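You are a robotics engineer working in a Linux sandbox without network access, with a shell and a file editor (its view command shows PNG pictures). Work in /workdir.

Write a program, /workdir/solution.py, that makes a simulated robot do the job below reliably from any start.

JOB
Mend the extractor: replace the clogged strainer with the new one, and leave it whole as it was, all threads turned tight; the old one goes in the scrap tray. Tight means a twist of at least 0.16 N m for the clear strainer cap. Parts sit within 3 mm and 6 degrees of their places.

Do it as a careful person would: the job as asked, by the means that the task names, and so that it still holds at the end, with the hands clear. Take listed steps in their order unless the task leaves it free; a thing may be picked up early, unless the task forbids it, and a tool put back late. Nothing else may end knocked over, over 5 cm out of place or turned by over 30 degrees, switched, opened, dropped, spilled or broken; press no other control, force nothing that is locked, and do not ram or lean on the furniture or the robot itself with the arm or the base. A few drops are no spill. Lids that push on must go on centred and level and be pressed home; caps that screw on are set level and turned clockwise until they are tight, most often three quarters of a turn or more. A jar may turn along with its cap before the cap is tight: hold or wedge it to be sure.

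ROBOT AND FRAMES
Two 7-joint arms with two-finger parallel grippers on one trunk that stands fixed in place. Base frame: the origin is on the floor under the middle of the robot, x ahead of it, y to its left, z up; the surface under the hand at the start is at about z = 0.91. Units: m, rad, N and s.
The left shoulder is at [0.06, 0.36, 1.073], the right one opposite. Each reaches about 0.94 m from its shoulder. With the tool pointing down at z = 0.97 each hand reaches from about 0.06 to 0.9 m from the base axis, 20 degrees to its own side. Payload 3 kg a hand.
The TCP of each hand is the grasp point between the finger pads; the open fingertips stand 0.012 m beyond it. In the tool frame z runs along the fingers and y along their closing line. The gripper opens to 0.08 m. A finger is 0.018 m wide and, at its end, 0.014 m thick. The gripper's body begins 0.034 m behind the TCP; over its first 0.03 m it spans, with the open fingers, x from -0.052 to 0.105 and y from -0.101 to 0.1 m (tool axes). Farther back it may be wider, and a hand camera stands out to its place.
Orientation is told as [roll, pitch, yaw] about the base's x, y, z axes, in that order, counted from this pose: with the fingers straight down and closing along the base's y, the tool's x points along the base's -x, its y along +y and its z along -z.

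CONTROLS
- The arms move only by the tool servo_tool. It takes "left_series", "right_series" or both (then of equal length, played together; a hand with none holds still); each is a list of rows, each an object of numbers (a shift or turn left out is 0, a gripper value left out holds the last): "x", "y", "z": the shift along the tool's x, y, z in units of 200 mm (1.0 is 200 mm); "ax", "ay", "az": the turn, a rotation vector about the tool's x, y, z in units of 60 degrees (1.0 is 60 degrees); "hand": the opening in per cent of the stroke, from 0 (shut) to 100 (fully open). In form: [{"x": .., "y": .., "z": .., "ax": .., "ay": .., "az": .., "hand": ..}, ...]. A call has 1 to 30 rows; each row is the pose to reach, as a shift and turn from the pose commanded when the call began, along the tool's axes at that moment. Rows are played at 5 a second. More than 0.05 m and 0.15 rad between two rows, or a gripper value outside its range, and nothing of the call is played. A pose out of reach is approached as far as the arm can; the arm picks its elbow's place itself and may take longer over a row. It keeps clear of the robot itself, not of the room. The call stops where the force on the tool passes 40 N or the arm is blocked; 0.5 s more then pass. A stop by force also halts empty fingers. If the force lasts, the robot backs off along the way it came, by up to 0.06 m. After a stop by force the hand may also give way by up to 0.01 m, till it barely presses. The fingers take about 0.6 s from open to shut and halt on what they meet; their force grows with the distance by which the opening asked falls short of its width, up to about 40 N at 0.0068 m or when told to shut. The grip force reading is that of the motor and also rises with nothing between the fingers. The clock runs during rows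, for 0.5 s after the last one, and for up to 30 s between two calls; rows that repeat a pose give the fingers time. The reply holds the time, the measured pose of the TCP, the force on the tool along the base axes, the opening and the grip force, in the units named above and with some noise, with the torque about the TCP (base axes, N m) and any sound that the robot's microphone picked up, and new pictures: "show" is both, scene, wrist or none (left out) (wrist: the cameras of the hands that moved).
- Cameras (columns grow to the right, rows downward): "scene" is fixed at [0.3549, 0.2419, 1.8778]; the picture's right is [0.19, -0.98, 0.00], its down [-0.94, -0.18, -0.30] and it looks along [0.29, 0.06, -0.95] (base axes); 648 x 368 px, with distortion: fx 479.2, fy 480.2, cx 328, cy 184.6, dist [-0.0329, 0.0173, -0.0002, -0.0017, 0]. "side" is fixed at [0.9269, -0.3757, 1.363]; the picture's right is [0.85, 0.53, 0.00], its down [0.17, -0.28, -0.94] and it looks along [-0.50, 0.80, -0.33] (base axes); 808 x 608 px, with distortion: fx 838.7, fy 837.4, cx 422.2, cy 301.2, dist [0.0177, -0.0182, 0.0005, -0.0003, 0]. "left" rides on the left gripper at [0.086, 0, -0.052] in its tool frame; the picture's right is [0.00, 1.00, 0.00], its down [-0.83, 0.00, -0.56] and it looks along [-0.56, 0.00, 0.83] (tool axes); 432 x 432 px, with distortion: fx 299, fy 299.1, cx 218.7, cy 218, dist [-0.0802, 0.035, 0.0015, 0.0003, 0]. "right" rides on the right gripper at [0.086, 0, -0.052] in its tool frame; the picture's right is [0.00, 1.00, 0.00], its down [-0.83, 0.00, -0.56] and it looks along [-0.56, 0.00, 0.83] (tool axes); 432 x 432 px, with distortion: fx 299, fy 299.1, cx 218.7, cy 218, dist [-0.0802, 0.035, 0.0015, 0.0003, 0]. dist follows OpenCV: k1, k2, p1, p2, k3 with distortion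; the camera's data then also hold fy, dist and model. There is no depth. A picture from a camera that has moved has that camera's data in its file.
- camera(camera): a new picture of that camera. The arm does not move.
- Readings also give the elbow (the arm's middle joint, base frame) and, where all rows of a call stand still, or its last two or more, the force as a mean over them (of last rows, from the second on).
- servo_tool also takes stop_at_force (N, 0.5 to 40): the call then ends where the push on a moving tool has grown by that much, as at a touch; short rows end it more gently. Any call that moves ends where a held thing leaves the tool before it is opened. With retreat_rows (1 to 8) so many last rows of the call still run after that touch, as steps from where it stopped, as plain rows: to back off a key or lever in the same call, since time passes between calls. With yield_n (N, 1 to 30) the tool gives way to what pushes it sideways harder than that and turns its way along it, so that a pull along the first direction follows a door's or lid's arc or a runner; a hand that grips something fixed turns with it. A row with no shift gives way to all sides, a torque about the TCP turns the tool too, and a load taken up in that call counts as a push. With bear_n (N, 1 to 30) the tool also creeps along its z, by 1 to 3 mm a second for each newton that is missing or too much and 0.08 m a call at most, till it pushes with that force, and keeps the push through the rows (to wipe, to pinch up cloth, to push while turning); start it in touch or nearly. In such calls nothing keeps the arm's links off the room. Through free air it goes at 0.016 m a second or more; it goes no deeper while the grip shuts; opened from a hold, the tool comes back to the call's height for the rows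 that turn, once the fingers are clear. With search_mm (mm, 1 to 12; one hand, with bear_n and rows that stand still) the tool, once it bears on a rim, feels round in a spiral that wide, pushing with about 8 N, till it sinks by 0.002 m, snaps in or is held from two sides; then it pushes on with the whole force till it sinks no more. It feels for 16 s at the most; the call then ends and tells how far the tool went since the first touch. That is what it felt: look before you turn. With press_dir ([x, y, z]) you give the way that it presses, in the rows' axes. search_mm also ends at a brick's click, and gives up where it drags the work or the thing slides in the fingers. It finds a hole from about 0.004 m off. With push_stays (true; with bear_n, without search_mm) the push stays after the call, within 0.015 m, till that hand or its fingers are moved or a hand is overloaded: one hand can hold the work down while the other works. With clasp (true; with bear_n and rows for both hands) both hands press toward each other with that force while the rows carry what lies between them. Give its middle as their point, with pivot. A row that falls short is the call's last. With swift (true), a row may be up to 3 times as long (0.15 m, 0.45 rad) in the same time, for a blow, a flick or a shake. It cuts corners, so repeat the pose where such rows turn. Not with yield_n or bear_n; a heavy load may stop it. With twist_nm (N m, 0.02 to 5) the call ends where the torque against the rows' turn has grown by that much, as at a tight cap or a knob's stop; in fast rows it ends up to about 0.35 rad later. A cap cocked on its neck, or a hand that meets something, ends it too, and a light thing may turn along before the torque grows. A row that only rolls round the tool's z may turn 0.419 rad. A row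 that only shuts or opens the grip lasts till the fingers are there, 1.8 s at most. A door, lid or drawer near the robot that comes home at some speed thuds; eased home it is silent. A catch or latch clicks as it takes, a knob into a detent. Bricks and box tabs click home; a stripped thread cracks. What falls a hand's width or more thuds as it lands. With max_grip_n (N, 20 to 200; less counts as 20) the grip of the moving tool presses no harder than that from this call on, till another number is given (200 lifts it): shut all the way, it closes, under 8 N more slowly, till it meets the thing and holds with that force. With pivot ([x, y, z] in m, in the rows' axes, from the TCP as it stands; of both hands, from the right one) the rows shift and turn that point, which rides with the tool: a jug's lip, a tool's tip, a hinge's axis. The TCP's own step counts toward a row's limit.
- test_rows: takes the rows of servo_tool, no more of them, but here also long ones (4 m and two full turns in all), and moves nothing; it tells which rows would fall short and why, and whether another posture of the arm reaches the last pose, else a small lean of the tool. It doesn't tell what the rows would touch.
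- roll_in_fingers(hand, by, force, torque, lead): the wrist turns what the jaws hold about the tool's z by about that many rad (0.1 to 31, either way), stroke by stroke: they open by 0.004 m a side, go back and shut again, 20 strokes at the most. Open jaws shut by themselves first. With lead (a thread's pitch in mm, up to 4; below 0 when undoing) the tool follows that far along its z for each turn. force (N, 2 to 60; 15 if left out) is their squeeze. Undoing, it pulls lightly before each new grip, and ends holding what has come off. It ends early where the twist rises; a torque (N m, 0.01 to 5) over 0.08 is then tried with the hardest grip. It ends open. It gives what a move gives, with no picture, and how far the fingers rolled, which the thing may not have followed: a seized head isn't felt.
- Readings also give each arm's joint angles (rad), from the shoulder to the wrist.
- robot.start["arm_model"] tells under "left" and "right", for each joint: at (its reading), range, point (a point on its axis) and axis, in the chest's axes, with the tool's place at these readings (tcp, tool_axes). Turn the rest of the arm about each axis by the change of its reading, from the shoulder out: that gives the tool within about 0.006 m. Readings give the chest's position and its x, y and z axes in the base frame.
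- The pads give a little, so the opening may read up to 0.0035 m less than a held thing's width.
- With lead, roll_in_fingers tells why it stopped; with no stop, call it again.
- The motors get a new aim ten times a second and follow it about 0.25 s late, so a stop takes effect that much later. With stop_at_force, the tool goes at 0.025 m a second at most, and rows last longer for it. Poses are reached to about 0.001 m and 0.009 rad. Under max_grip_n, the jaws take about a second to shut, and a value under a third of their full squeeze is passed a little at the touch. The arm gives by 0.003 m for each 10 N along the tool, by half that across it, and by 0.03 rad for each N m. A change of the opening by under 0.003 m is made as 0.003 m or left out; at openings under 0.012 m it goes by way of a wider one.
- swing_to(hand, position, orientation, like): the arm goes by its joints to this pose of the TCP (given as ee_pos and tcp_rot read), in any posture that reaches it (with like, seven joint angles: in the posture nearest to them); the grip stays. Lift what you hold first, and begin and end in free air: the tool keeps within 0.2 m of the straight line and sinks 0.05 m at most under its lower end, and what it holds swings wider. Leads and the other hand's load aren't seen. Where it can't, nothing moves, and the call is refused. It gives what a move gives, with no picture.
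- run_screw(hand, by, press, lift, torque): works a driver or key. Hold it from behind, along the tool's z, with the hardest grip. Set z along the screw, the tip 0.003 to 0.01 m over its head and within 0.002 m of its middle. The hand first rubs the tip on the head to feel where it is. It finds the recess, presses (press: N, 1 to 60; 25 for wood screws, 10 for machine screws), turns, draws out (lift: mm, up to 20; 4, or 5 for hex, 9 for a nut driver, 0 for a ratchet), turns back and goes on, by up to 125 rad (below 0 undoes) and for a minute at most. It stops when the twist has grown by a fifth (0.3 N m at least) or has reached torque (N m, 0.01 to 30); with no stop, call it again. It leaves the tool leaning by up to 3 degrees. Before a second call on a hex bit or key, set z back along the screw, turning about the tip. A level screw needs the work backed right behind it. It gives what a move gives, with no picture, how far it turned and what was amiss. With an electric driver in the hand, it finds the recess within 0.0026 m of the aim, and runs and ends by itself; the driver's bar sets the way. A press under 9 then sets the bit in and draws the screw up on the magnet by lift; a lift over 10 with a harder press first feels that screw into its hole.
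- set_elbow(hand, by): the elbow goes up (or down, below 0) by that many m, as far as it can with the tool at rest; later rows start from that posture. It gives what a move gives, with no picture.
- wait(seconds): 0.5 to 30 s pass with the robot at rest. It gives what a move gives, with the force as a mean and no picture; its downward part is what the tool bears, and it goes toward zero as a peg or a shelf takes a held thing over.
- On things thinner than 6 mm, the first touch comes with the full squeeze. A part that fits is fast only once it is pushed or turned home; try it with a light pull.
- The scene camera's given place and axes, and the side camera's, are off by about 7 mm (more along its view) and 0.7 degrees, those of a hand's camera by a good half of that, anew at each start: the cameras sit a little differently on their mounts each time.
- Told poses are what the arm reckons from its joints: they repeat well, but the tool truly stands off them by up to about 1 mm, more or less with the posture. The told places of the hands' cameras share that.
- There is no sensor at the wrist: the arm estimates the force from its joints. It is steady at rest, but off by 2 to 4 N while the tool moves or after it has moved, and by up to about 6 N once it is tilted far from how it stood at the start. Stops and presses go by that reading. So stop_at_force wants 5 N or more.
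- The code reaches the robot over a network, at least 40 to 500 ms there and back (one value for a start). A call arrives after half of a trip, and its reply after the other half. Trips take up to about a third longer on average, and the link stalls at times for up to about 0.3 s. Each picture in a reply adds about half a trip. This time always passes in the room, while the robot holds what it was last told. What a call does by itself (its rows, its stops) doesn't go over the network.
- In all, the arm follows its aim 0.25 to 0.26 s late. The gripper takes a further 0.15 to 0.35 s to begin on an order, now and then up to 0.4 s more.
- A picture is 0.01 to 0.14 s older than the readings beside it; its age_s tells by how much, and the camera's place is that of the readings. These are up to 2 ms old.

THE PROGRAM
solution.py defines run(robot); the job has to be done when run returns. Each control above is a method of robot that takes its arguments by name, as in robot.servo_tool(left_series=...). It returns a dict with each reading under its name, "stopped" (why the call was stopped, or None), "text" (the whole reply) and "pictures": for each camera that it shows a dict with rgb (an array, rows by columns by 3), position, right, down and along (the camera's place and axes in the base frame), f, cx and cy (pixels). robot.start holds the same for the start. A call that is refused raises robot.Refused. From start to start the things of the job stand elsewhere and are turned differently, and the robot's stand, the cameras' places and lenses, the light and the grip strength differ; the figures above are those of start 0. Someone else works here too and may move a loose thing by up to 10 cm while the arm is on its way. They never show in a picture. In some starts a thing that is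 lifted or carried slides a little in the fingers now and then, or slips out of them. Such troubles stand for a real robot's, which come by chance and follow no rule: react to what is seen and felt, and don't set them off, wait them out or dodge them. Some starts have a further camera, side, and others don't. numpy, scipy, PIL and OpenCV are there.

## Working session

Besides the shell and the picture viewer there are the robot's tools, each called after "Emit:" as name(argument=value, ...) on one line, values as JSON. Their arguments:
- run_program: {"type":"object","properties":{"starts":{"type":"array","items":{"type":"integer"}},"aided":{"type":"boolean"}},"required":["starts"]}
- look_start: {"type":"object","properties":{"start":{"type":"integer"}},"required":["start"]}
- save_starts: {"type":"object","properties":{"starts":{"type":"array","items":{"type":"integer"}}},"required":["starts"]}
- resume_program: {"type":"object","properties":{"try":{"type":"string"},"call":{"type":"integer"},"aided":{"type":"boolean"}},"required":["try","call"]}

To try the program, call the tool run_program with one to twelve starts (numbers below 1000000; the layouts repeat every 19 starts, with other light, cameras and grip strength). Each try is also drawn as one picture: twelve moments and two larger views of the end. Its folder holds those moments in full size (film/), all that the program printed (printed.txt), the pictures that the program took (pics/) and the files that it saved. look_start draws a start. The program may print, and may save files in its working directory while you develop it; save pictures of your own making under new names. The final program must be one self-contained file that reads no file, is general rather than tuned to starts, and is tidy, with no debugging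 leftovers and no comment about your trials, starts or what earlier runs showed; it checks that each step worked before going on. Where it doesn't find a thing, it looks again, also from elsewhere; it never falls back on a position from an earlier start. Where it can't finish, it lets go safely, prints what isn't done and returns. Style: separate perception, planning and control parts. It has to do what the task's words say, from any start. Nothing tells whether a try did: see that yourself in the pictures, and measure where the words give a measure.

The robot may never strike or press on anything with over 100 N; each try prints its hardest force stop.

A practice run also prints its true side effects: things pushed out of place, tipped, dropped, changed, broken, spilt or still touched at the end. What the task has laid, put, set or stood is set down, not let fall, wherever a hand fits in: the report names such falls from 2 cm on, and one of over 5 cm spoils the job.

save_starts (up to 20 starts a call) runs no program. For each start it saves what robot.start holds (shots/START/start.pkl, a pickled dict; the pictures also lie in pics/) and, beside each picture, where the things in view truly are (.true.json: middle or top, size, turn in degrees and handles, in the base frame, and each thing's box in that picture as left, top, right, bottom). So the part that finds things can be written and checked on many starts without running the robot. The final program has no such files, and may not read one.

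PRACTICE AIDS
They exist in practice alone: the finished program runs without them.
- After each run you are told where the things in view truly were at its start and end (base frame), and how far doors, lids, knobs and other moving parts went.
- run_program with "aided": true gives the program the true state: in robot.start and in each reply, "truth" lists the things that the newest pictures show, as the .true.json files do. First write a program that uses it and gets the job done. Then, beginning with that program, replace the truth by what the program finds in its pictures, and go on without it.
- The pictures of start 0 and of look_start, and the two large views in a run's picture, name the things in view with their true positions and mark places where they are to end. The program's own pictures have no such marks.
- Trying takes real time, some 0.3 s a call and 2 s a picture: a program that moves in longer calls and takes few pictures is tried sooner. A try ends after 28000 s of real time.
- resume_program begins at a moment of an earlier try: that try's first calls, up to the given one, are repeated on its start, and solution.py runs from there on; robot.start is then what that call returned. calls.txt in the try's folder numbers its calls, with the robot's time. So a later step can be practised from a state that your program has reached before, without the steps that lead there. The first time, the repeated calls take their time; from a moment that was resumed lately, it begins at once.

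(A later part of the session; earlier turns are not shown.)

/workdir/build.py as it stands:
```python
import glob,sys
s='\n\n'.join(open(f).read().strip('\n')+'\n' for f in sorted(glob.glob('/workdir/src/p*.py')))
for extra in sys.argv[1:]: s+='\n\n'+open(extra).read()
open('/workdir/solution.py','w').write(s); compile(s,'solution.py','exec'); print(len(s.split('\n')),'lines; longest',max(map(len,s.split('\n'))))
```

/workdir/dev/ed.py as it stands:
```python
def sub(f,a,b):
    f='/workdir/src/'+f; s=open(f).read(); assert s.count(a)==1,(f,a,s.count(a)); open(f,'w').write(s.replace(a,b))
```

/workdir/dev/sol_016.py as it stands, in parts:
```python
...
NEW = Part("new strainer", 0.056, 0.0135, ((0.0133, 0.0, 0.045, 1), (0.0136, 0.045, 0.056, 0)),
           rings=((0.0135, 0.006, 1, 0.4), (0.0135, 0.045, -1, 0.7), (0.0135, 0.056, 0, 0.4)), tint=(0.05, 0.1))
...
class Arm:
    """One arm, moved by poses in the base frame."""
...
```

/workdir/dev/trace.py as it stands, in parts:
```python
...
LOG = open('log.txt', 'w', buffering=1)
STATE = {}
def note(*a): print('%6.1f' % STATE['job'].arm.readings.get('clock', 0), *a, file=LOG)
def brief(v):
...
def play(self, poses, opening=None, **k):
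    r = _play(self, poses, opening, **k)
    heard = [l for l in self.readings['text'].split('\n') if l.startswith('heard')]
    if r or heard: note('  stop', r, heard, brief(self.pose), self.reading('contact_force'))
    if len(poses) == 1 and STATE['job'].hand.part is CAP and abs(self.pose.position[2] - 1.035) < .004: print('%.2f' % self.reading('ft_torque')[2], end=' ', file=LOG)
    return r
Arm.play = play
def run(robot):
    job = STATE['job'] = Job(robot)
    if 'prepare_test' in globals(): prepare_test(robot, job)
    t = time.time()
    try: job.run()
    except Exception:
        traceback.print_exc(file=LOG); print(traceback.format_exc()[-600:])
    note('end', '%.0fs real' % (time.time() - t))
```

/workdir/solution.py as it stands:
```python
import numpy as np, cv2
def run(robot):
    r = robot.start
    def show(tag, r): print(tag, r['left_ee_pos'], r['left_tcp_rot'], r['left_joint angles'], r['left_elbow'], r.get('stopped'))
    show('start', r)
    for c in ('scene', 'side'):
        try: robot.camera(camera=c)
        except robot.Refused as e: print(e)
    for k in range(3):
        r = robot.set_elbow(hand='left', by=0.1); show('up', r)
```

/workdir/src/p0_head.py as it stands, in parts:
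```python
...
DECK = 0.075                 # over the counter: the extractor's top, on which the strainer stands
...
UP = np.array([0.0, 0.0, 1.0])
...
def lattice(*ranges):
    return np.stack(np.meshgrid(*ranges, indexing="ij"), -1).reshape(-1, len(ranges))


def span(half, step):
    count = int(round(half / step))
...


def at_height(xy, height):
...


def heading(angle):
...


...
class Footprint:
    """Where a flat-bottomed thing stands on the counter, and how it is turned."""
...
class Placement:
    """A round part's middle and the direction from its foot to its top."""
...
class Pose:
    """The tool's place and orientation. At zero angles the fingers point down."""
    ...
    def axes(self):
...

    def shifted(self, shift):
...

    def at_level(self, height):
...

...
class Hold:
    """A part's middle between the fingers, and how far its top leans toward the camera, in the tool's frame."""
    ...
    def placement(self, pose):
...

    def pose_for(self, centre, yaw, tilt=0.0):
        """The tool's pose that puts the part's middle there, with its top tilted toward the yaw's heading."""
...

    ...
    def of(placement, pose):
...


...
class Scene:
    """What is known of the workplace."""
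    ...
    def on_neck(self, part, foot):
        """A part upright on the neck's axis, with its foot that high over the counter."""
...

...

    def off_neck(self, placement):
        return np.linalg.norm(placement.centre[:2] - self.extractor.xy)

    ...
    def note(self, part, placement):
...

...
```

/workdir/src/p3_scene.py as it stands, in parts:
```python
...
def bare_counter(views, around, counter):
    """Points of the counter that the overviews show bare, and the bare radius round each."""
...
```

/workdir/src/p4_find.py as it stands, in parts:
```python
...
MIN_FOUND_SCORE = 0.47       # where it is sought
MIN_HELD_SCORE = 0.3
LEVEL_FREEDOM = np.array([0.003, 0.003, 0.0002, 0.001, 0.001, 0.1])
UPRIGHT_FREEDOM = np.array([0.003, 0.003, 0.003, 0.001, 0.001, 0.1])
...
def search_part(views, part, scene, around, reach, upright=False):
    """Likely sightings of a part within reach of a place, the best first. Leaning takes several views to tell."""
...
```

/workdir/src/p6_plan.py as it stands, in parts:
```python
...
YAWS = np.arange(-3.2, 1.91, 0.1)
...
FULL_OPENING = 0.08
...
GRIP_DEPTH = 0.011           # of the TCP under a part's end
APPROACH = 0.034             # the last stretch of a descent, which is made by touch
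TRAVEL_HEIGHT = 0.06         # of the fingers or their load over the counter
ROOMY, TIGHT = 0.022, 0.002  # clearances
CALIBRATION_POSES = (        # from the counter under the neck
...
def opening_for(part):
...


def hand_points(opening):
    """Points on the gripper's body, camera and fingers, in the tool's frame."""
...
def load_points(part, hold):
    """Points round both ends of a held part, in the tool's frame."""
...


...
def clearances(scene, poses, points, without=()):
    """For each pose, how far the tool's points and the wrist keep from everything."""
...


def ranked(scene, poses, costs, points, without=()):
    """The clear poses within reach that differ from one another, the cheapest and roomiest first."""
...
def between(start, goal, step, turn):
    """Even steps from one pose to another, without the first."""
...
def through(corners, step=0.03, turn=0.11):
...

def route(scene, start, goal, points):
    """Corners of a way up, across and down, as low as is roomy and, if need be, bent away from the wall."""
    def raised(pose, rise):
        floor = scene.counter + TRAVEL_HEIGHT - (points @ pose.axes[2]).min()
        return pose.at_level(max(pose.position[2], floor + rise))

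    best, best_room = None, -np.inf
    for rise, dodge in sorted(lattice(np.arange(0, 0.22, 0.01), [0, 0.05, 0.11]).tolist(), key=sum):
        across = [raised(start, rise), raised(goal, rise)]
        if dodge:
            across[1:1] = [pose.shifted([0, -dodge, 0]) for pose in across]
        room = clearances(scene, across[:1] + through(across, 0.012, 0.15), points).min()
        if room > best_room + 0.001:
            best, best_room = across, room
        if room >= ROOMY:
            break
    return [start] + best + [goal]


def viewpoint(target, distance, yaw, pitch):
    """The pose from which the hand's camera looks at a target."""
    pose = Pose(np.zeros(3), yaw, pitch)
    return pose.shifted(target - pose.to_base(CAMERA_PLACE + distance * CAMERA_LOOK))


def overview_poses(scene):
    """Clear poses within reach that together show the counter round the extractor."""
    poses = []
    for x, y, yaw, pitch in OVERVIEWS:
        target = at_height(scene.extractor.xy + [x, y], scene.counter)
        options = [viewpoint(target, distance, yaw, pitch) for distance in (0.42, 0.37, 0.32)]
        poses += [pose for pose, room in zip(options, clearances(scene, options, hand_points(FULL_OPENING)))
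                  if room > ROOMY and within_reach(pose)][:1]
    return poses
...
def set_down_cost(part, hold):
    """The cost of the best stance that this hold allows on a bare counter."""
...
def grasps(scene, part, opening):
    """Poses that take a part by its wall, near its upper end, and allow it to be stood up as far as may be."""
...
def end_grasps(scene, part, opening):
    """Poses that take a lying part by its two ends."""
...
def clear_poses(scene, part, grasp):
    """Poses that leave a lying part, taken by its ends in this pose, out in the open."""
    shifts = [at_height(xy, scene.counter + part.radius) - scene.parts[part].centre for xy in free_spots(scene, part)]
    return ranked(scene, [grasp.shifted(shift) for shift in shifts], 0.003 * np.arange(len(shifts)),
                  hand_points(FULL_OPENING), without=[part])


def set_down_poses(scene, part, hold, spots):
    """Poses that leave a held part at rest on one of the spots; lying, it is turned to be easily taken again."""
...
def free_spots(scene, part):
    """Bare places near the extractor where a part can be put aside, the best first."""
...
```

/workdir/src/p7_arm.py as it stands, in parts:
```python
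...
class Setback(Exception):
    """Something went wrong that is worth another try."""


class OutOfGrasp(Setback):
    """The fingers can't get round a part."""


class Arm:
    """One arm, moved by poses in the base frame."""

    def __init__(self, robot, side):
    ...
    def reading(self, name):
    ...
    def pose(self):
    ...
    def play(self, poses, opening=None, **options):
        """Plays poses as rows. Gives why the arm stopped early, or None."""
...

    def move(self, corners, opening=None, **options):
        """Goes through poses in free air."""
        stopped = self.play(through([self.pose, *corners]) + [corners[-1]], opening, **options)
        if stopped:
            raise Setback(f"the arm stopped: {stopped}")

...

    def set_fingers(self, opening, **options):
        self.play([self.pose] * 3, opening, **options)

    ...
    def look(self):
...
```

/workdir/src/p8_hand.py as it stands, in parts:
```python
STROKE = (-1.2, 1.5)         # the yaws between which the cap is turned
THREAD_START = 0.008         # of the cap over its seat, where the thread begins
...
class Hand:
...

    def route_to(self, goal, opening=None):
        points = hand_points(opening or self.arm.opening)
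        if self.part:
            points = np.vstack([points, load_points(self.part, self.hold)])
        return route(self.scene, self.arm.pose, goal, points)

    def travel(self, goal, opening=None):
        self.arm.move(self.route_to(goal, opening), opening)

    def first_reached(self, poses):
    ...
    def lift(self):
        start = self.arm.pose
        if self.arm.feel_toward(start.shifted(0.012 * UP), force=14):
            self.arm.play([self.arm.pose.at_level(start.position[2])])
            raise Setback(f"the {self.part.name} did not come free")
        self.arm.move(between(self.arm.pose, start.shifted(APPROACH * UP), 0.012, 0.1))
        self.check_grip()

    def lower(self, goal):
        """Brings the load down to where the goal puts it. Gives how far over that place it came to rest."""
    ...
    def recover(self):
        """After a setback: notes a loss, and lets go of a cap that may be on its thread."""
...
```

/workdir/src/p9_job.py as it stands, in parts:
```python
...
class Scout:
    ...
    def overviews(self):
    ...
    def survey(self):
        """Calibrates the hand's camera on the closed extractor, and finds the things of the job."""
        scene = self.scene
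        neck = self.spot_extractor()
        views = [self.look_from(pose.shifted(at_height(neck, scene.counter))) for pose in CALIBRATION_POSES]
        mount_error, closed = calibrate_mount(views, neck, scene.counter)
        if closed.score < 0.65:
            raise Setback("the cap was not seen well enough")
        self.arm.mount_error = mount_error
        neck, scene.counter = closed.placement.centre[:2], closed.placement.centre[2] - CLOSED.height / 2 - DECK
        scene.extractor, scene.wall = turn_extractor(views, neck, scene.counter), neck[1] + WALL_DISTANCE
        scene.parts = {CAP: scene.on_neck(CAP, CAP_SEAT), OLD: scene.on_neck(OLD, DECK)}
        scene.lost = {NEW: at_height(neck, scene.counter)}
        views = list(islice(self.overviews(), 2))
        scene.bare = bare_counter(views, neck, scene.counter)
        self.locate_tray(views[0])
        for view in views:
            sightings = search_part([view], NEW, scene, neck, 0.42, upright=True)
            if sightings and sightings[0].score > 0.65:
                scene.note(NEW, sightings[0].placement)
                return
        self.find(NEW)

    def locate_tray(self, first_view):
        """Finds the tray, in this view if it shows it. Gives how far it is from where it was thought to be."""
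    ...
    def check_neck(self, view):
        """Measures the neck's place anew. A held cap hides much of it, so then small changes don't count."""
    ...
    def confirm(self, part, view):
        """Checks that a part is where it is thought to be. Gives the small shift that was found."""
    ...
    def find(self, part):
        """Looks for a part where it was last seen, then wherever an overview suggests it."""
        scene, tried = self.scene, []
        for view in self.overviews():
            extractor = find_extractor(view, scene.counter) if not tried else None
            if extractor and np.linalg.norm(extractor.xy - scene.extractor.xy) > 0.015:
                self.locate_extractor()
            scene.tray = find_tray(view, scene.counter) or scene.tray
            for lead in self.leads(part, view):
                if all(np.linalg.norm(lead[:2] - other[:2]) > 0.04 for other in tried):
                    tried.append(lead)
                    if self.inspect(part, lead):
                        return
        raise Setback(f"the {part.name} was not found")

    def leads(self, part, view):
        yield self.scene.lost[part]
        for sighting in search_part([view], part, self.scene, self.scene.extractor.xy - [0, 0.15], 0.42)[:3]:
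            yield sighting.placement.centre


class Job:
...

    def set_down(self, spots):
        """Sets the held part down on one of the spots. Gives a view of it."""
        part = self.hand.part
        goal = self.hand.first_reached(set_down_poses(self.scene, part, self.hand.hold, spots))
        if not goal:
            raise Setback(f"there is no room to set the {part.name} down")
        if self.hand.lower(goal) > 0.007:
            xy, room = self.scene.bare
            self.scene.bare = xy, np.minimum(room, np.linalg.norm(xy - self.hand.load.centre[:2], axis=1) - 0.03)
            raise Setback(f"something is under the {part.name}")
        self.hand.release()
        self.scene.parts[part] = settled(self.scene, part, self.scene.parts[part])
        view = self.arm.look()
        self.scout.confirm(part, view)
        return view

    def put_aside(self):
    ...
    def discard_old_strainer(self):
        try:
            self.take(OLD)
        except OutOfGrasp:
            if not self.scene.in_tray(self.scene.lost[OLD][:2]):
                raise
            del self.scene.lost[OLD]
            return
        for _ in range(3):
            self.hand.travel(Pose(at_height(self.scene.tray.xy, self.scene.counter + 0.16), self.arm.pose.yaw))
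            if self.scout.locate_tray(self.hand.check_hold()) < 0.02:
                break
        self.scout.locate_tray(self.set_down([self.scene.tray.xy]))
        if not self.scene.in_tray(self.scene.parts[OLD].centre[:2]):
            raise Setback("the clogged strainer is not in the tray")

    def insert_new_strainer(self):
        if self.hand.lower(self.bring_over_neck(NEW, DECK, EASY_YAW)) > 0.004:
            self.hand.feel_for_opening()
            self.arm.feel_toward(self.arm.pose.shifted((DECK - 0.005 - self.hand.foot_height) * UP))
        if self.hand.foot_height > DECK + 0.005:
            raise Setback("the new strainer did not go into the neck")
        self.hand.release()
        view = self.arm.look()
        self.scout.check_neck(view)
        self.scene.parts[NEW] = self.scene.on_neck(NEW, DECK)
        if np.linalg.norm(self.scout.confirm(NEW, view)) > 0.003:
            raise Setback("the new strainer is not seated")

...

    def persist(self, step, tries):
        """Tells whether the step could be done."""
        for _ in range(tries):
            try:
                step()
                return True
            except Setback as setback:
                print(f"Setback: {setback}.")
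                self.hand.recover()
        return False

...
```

View /workdir/v/a.png

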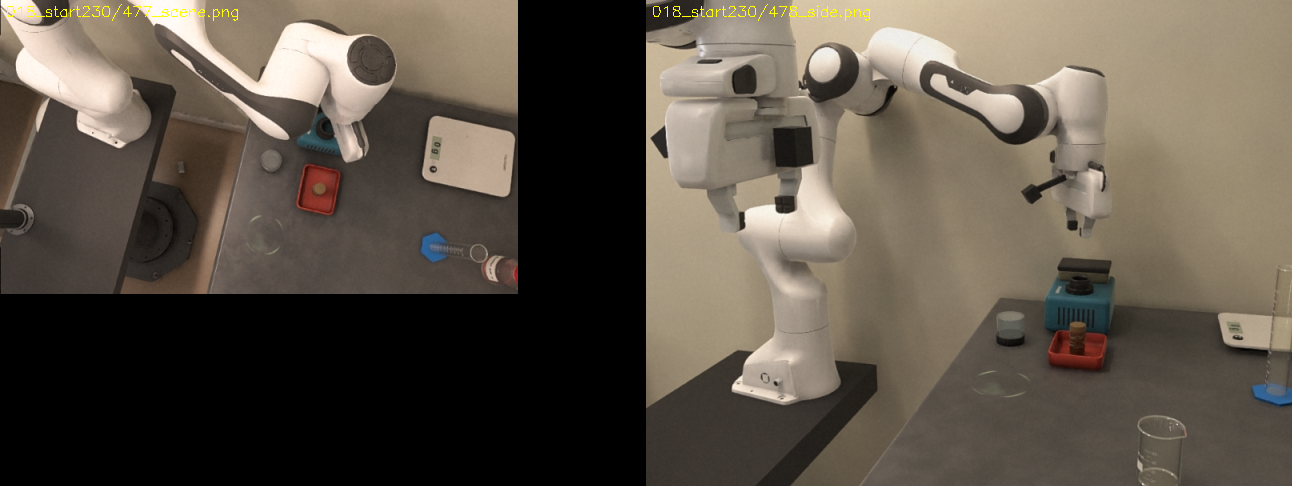

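```bash
cd /workdir; grep -A3 "release" runs/016_start21[5789]/log.txt | grep find_tray | cut -c1-160; python3 - <<'E'
import sys; sys.path.insert(0,'dev')
from ed import sub
# planning
sub('p6_plan.py','''TRAVEL_HEIGHT = 0.06         # of the fingers or their load over the counter
''','''TRAVEL_HEIGHT = 0.06         # of the fingers over the counter
CARRY_HEIGHT = 0.032         # of a load over the counter
''')
sub('p6_plan.py','''def route(scene, start, goal, points):
    """Corners of a way up, across and down, as low as is roomy and, if need be, bent away from the wall."""
    def raised(pose, rise):
        floor = scene.counter + TRAVEL_HEIGHT - (points @ pose.axes[2]).min()
        return pose.at_level(max(pose.position[2], floor + rise))
''','''def level_for(scene, pose, points, height):
    """The tool's level at which the lowest of its points is that high over the counter."""
    return scene.counter + height - (points @ pose.axes[2]).min()


def route(scene, start, goal, points):
    """Corners of a way up, across and down, as low as is roomy and, if need be, bent away from the wall."""
    def raised(pose, rise):
        return pose.at_level(max(pose.position[2], level_for(scene, pose, points, TRAVEL_HEIGHT + rise)))
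''')
sub('p6_plan.py','''    return [start] + best + [goal]

''','''    return [start] + best + [goal]


def sagged(scene, corners, points):
    """A route brought down until a load just clears what it passes, so that it never has far to fall."""
    def lowest(pose):
        levels = np.r_[level_for(scene, pose, points, CARRY_HEIGHT):pose.position[2]:0.01, pose.position[2]]
        cramped = clearances(scene, [pose.at_level(level) for level in levels], points) < ROOMY
        return levels[np.flatnonzero(np.r_[True, cramped[:-1] | cramped[-1]]).max()]

    across = corners[1:2] + through(corners[1:-1], 0.012, 0.11)
    needed = np.r_[corners[0].position[2], ndimage.maximum_filter1d([lowest(pose) for pose in across], 3),
                   corners[-1].position[2]]
    levels = np.minimum(np.maximum.accumulate(needed), np.maximum.accumulate(needed[::-1])[::-1])
    return [pose.at_level(level) for pose, level in zip(across + corners[-1:], levels[1:])]

''')
sub('p6_plan.py','''    """Poses that leave a lying part, taken by its ends in this pose, out in the open."""
    shifts = [at_height(xy, scene.counter + part.radius) - scene.parts[part].centre for xy in free_spots(scene, part)]
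    return ranked(scene, [grasp.shifted(shift) for shift in shifts], 0.003 * np.arange(len(shifts)),
                  hand_points(FULL_OPENING), without=[part])
''','''    """Poses that leave a lying part, taken by its ends in this pose, where the fingers get round its wall."""
    now, poses, costs = scene.parts[part], [], []
    for (rank, xy), turn in product(enumerate(free_spots(scene, part)), span(1.6, 0.8)):
        then = Placement(at_height(xy, scene.counter + part.radius), heading(now.azimuth + turn))
        ways = grasps(replace(scene, parts={**scene.parts, part: then}), part, opening_for(part))
        if YAWS[0] <= grasp.yaw + turn <= YAWS[-1]:
            poses.append(replace(grasp.shifted(then.centre - now.centre), yaw=grasp.yaw + turn))
            costs.append(0.003 * (rank + abs(turn)) + min([set_down_cost(part, Hold.of(then, way)) for way in ways] + [2]))
    return ranked(scene, poses, costs, hand_points(FULL_OPENING), without=[part])
''')
# scene
sub('p0_head.py','''    def off_neck(self, placement):''','''    def may_hold_part(self, xy):
        """Whether a part may have come to rest there: by the things of the job, or where the counter was bare."""
        if not self.bare or min(np.linalg.norm(xy - thing.xy) for thing in (self.extractor, self.tray)) < 0.18:
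            return True
        points, room = self.bare
        return (room - np.linalg.norm(points - xy, axis=1)).max() > 0.02

    def off_neck(self, placement):''')
# arm
sub('p7_arm.py','''    """Something went wrong that is worth another try."""


''','''    """Something went wrong that is worth another try."""
    weight = 1


class Missing(Setback):
    """A whole search has not found a thing."""
    weight = 4


''')
sub('p7_arm.py','''    def move(self, corners, opening=None, **options):
        """Goes through poses in free air."""
        stopped = self.play(through([self.pose, *corners]) + [corners[-1]], opening, **options)
''','''    def move(self, corners, opening=None, step=0.03):
        """Goes through poses in free air."""
        stopped = self.play(through([self.pose, *corners], step) + [corners[-1]], opening)
''')
sub('p7_arm.py','''    def set_fingers(self''','''    def mind_elbow(self):
        """Brings the elbow back up when the upper arm has wound round, lest it swing out to the wall."""
        if abs(self.reading("joint angles")[2]) > 0.6:
            with suppress(self.robot.Refused):
                self.readings = self.robot.set_elbow(hand=self.side, by=0.1)

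    def set_fingers(self''')
# hand
sub('p8_hand.py','''    def route_to(self, goal, opening=None):
        points = hand_points(opening or self.arm.opening)
        if self.part:
            points = np.vstack([points, load_points(self.part, self.hold)])
        return route(self.scene, self.arm.pose, goal, points)

    def travel(self, goal, opening=None):
        self.arm.move(self.route_to(goal, opening), opening)
''','''    def points(self, opening=None):
        points = hand_points(opening or self.arm.opening)
        return np.vstack([points, load_points(self.part, self.hold)]) if self.part else points

    def route_to(self, goal, opening=None):
        return route(self.scene, self.arm.pose, goal, self.points(opening))

    def travel(self, goal, opening=None):
        """Goes to a pose; a load is carried low and gently."""
        self.arm.mind_elbow()
        if self.part:
            self.arm.move(sagged(self.scene, self.route_to(goal), self.points()), step=CARRY_STEP)
        else:
            self.arm.move(self.route_to(goal, opening), opening)
''')
sub('p8_hand.py','''STROKE = (''','''CARRY_STEP = 0.0125          # between two rows
STROKE = (''')
sub('p8_hand.py','''self.arm.move(between(self.arm.pose, start.shifted(APPROACH * UP), 0.012, 0.1))''','''self.arm.move([start.shifted(APPROACH * UP)], step=CARRY_STEP)''')
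# job
sub('p9_job.py','''        scene.lost = {NEW: at_height(neck, scene.counter)}
        views = list(islice(self.overviews(), 2))
        scene.bare = bare_counter(views, neck, scene.counter)
        self.locate_tray(views[0])
        for view in views:
            sightings = search_part([view], NEW, scene, neck, 0.42, upright=True)
            if sightings and sightings[0].score > 0.65:
                scene.note(NEW, sightings[0].placement)
                return
        self.find(NEW)
''','''        scene.lost = {NEW: at_height(neck, scene.counter)}
        views = list(islice(self.overviews(), 2))
        self.locate_tray(views[0])
        sightings = chain.from_iterable(search_part([view], NEW, scene, neck, 0.42, upright=True) for view in views)
        clear = next((sighting for sighting in sightings if sighting.score > MIN_CLEAR_SCORE), None)
        if clear:
            scene.note(NEW, clear.placement)
        else:
            self.find(NEW)
        scene.bare = bare_counter(views, neck, scene.counter)
''')
sub('p4_find.py','''MIN_HELD_SCORE = 0.3
''','''MIN_CLEAR_SCORE = 0.73       # where one picture has to do
MIN_HELD_SCORE = 0.3
''')
sub('p9_job.py','''        raise Setback(f"the {part.name} was not found")''','''        raise Missing(f"the {part.name} was not found")''')
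sub('p9_job.py','''        for sighting in search_part([view], part, self.scene, self.scene.extractor.xy - [0, 0.15], 0.42)[:3]:
            yield sighting.placement.centre
''','''        sightings = search_part([view], part, self.scene, self.scene.extractor.xy - [0, 0.15], 0.42)
        places = (sighting.placement.centre for sighting in sightings)
        yield from islice((place for place in places if self.scene.may_hold_part(place[:2])), 3)
''')
sub('p9_job.py','''    def set_down(self, spots):
        """Sets the held part down on one of the spots. Gives a view of it."""
        part = self.hand.part
        goal = self.hand.first_reached(set_down_poses(self.scene, part, self.hand.hold, spots))
        if not goal:
            raise Setback(f"there is no room to set the {part.name} down")
        if self.hand.lower(goal) > 0.007:
''','''    def choose_set_down(self, spots):
        goal = self.hand.first_reached(set_down_poses(self.scene, self.hand.part, self.hand.hold, spots))
        if not goal:
            raise Setback(f"there is no room to set the {self.hand.part.name} down")
        return goal

    def set_down(self, spots):
        """Sets the held part down on one of the spots. Gives a view of it."""
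        part = self.hand.part
        if self.hand.lower(self.choose_set_down(spots)) > 0.007:
''')
sub('p9_job.py','''            self.hand.travel(Pose(at_height(self.scene.tray.xy, self.scene.counter + 0.16), self.arm.pose.yaw))
''','''            self.hand.travel(self.choose_set_down([self.scene.tray.xy]).shifted(0.055 * UP))
''')
sub('p9_job.py','''        view = self.arm.look()
        self.scout.check_neck(view)
        self.scene.parts[NEW] = self.scene.on_neck(NEW, DECK)
        if np.linalg.norm(self.scout.confirm(NEW, view)) > 0.003:''','''        self.scene.parts[NEW] = self.scene.on_neck(NEW, DECK)
        if np.linalg.norm(self.scout.confirm(NEW, self.arm.look())) > 0.004:''')
sub('p9_job.py','''    def persist(self, step, tries):
        """Tells whether the step could be done."""
        for _ in range(tries):
            try:
                step()
                return True
            except Setback as setback:
                print(f"Setback: {setback}.")
                self.hand.recover()
''','''    def persist(self, step, patience):
        """Tells whether the step could be done."""
        while patience > 0:
            try:
                step()
                return True
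            except Setback as setback:
                print(f"Setback: {setback}.")
                patience -= setback.weight
                self.hand.recover()
''')
E
awk 'length>120{print FILENAME": "FNR}' src/*.py; cat dev/common.py
```

```text
runs/016_start215/log.txt- 230.9 find_tray  -> Footprint(xy=array([0.6698, 0.284 ]), yaw=np.float64(0.6990000000000002))  (0s)
runs/016_start217/log.txt- 230.2 find_tray  -> Footprint(xy=array([0.6687, 0.1914]), yaw=np.float64(2.373))  (0s)
runs/016_start218/log.txt- 235.6 find_tray  -> Footprint(xy=array([0.6612, 0.3094]), yaw=np.float64(1.2990000000000002))  (0s)
runs/016_start219/log.txt- 221.2 find_tray  -> Footprint(xy=array([0.6447, 0.3047]), yaw=np.float64(1.6))  (0s)
src/p6_plan.py: 274
import pickle,glob,sys,time
MIN_EXTRACTOR_SCORE=MIN_TRAY_SCORE=0
for f in sorted(glob.glob('/workdir/src/p[0-5]*.py')): exec(compile(open(f).read(),f,'exec'))
np.set_printoptions(precision=2,suppress=True,linewidth=200)
key=lambda s:int(s.split('start')[1])
RUNS=sorted(glob.glob('/workdir/runs/009_start*')+glob.glob('/workdir/runs/010_start*')+['/workdir/runs/008_start1'],key=key)
DROPS=sorted(glob.glob('/workdir/runs/011_start*'),key=key)
def data(r): return pickle.load(open(r+'/data.pkl','rb'))
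NAMES={'clear strainer cap':CAP,'strainer':NEW,'clogged strainer':OLD}
def draw(v,part,c,a,im=None,S=3,col=(0,255,0)):
    if im is None: im=cv2.resize(v.rgb,None,fx=S,fy=S,interpolation=cv2.INTER_CUBIC)
    px,nm,w,t=edges_in_view(v,part,c[None],a[None],20)
    for p,ww in zip(px[0],w[0]):
        if ww>0: cv2.circle(im,tuple(np.round((p+.5)*S-.5).astype(int).tolist()),1,col,-1)
    return im
def pose_of(e):
    r,p,y=Rotation.from_matrix(e['R']*[-1,1,-1]).as_euler('xyz'); return Pose(e['p'],y,p,r)
def staged(D):
    stage=0; order=['clear strainer cap','clogged strainer','strainer','clear strainer cap']; prev=''
    for e in D[10:-1]:
        if e['tag']=='hover' and prev in('left','socket'): stage+=1
        prev=e['tag']; yield stage,order[stage],e
def tile(ims,cols,out='/workdir/v/a.png'):
    ims=list(ims)
    while len(ims)%cols: ims.append(ims[0]*0)
    cv2.imwrite(out,np.vstack([np.hstack(ims[k:k+cols]) for k in range(0,len(ims),cols)])[...,::-1])
def hv(e,x=None): return hand_view(e['pic'],x,pose_of(e),e['w'])
def scene_of(e,D,cc):
    K=e['known']; t=K['scrap']
    return Scene(cc[2]-.105,cc[1]+.168,Footprint(cc[:2],np.pi/2),Footprint(np.array(t['top'][:2]),np.radians(t['yaw'])))
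```

```bash
cd /workdir; python3 - <<'E'
import sys; sys.path.insert(0,'dev')
from ed import sub
sub('p6_plan.py','''        ways = grasps(replace(scene, parts={**scene.parts, part: then}), part, opening_for(part))
        if YAWS[0] <= grasp.yaw + turn <= YAWS[-1]:
            poses.append(replace(grasp.shifted(then.centre - now.centre), yaw=grasp.yaw + turn))
            costs.append(0.003 * (rank + abs(turn)) + min([set_down_cost(part, Hold.of(then, way)) for way in ways] + [2]))
''','''        if YAWS[0] <= grasp.yaw + turn <= YAWS[-1]:
            ways = grasps(replace(scene, parts={**scene.parts, part: then}), part, opening_for(part))
            onward = min((set_down_cost(part, Hold.of(then, way)) for way in ways), default=2.0)
            poses.append(replace(grasp.shifted(then.centre - now.centre), yaw=grasp.yaw + turn))
            costs.append(onward + 0.003 * (rank + abs(turn)))
''')
E
cat > dev/t_sag.py <<'E'
import glob,time
for f in sorted(glob.glob('/workdir/src/p[0-8]*.py')): exec(compile(open(f).read(),f,'exec'))
np.set_printoptions(precision=3,suppress=True,linewidth=200)
sc=Scene(.91,.392+.168,Footprint(np.array([.63,.392]),np.pi/2),Footprint(np.array([.645,.255]),np.pi/2))
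xy=lattice(np.arange(.44,.85,.004),np.arange(0,.55,.004)); sc.bare=(xy,np.minimum(xy[:,0]-.43,.57-xy[:,1]))
def show(part,a,b,ya,yb):
    hold=Hold(0,part.height/2-GRIP_DEPTH,0); pts=np.vstack([hand_points(part.width),load_points(part,hold)])
    A=hold.pose_for(np.array([a[0],a[1],.91+a[2]+part.height/2]),ya); B=hold.pose_for(np.array([b[0],b[1],.91+b[2]+part.height/2]),yb)
    t=time.time(); s=sagged(sc,route(sc,A,B,pts),pts); rows=through([A,*s],.0125)
    print(part.name,len(rows),'rows %.2fs'%(time.time()-t),'min room %.3f'%clearances(sc,rows[3:-1],pts).min())
    print(' '.join('%.0f/%.0f'%(1000*np.linalg.norm(p.position[:2]-A.position[:2]),1000*(hold.placement(p).centre[2]-part.height/2-.91)) for p in rows))
sc.parts={NEW:Placement(np.array([.482,.391,.938]),UP),OLD:sc.on_neck(OLD,DECK)}
show(CAP,(.63,.392,.127),(.518,.295,.034),1.5,.2)
del sc.parts[OLD]; sc.parts[CAP]=Placement(np.array([.518,.295,.935]),UP)
show(OLD,(.63,.392,.109),(.645,.255,.059),.2,.2)
del sc.parts[NEW]; sc.parts[OLD]=Placement(np.array([.645,.255,.942]),UP)
show(NEW,(.482,.391,.034),(.63,.392,.135),.2,.2)
show(NEW,(.63,.392,.135),(.63,.392,.109),.2,.2)
del sc.parts[CAP]; sc.parts[NEW]=sc.on_neck(NEW,DECK)
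show(CAP,(.518,.295,.034),(.63,.392,.153),.2,1.5)
show(CAP,(.63,.392,.153),(.63,.392,.127),1.5,1.5)
sc.parts[CAP]=Placement(np.array([.496,.454,.935]),heading(np.radians(86)))
g=end_grasps(sc,CAP,.074); t=time.time(); c=clear_poses(sc,CAP,g[0]); print(g[0],c[:2],time.time()-t)
E
python3 dev/t_sag.py
```

```text
cap 23 rows 0.14s min room 0.022
0/134 0/142 11/142 23/142 34/142 46/142 57/142 68/142 72/132 76/122 80/112 85/102 91/92 103/92 114/92 120/87 125/82 128/70 131/58 134/46 137/34 148/34 148/34
clogged strainer 17 rows 0.08s min room 0.022
0/112 11/112 23/112 34/112 46/112 57/112 69/112 75/102 80/92 84/81 88/70 92/59 103/59 115/59 126/59 138/59 138/59
new strainer 23 rows 0.05s min room 0.022
0/34 11/34 21/34 26/38 32/42 34/52 37/62 40/72 42/82 48/87 53/92 63/92 74/92 79/100 85/108 95/112 106/112 116/112 127/112 137/112 148/112 148/124 148/135
new strainer 5 rows 0.03s min room 0.022
0/124 0/112 0/112 0/112 0/109
cap 35 rows 0.15s min room 0.022
0/34 10/34 20/34 30/34 40/34 50/34 44/34 40/34 38/34 38/34 40/38 41/42 46/42 52/42 56/47 60/52 62/62 64/72 66/82 68/92 76/92 85/92 89/102 94/112 97/122 100/132 103/142 112/142 121/142 126/142 131/142 136/142 142/142 148/142 148/153Traceback (most recent call last):
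  File "/workdir/dev/t_sag.py", line 21, in <module>
    show(CAP,(.63,.392,.153),(.63,.392,.127),1.5,1.5)
    ~~~~^^^^^^^^^^^^^^^^^^^^^^^^^^^^^^^^^^^^^^^^^^^^^
  File "/workdir/dev/t_sag.py", line 10, in show
    print(part.name,len(rows),'rows %.2fs'%(time.time()-t),'min room %.3f'%clearances(sc,rows[3:-1],pts).min())
                                                                           ~~~~~~~~~~^^^^^^^^^^^^^^^^^^^
  File "/workdir/src/p6_plan.py", line 99, in clearances
    tool = gaps(scene, np.array([pose.to_base(points) for pose in poses]), without).min(1)
           ~~~~^^^^^^^^^^^^^^^^^^^^^^^^^^^^^^^^^^^^^^^^^^^^^^^^^^^^^^^^^^^^^^^^^^^^
  File "/workdir/src/p6_plan.py", line 88, in gaps
    points = points - max([part.height for part in scene.lost], default=0.0) * UP
             ~~~~~~~^~~~~~~~~~~~~~~~~~~~~~~~~~~~~~~~~~~~~~~~~~~~~~~~~~~~~~~~~~~~~
ValueError: operands could not be broadcast together with shapes (0,) (3,) 
```

```bash
cd /workdir; sed -i 's/rows\[3:-1\]/rows[1:]/' dev/t_sag.py; python3 dev/t_sag.py | tail -4
python3 - <<'E'
s=open('/workdir/dev/trace.py').read()
s=s.replace("""    heard = [""","""    if self.side == 'left': ELB.append(np.r_[self.reading('elbow')[1] - STATE['job'].scene.wall, self.reading('joint angles')[[0, 2, 6]]])
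    heard = [""")
s=s.replace("STATE = {}\n","STATE = {}; ELB = []\n")
s=s.replace("""Arm.play = play
""","""Arm.play = play
_mind = Arm.mind_elbow
def mind(self):
    a = self.reading('joint angles'); _mind(self); b = self.reading('joint angles')
    if abs(a[2]) > .6: note('  elbow', a[:3], '->', b[:3], self.reading('elbow'))
Arm.mind_elbow = mind
""")
s=s.replace("""    note('end',""","""    note('elbow-wall, j1, j3, j7: min', np.nanmin(np.where(np.isfinite(ELB), ELB, np.nan), 0), 'max', np.max(ELB, 0))
    if job.scene.bare: pickle.dump((job.scene.bare, job.scene.extractor.xy, job.scene.tray.xy), open('bare.pkl', 'wb'))
    note('end',""")
open('/workdir/dev/trace.py','w').write(s)
E
python3 build.py dev/trace.py; awk 'length>120{print FILENAME": "FNR}' src/*.py
```

```text
0/34 10/34 20/34 30/34 40/34 50/34 44/34 40/34 38/34 38/34 40/38 41/42 46/42 52/42 56/47 60/52 62/62 64/72 66/82 68/92 76/92 85/92 89/102 94/112 97/122 100/132 103/142 112/142 121/142 126/142 131/142 136/142 142/142 148/142 148/153
cap 4 rows 0.07s min room 0.006
0/142 0/142 0/134 0/127
Pose(position=array([0.496, 0.454, 0.952]), yaw=np.float64(-0.06981317007977306), pitch=np.float64(0.2), roll=0.0) [Pose(position=array([0.528, 0.24 , 0.952]), yaw=np.float64(1.530186829920227), pitch=np.float64(0.2), roll=0.0), Pose(position=array([0.528, 0.24 , 0.952]), yaw=np.float64(0.730186829920227), pitch=np.float64(0.2), roll=0.0)] 2.4601237773895264
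1758 lines; longest 235
```

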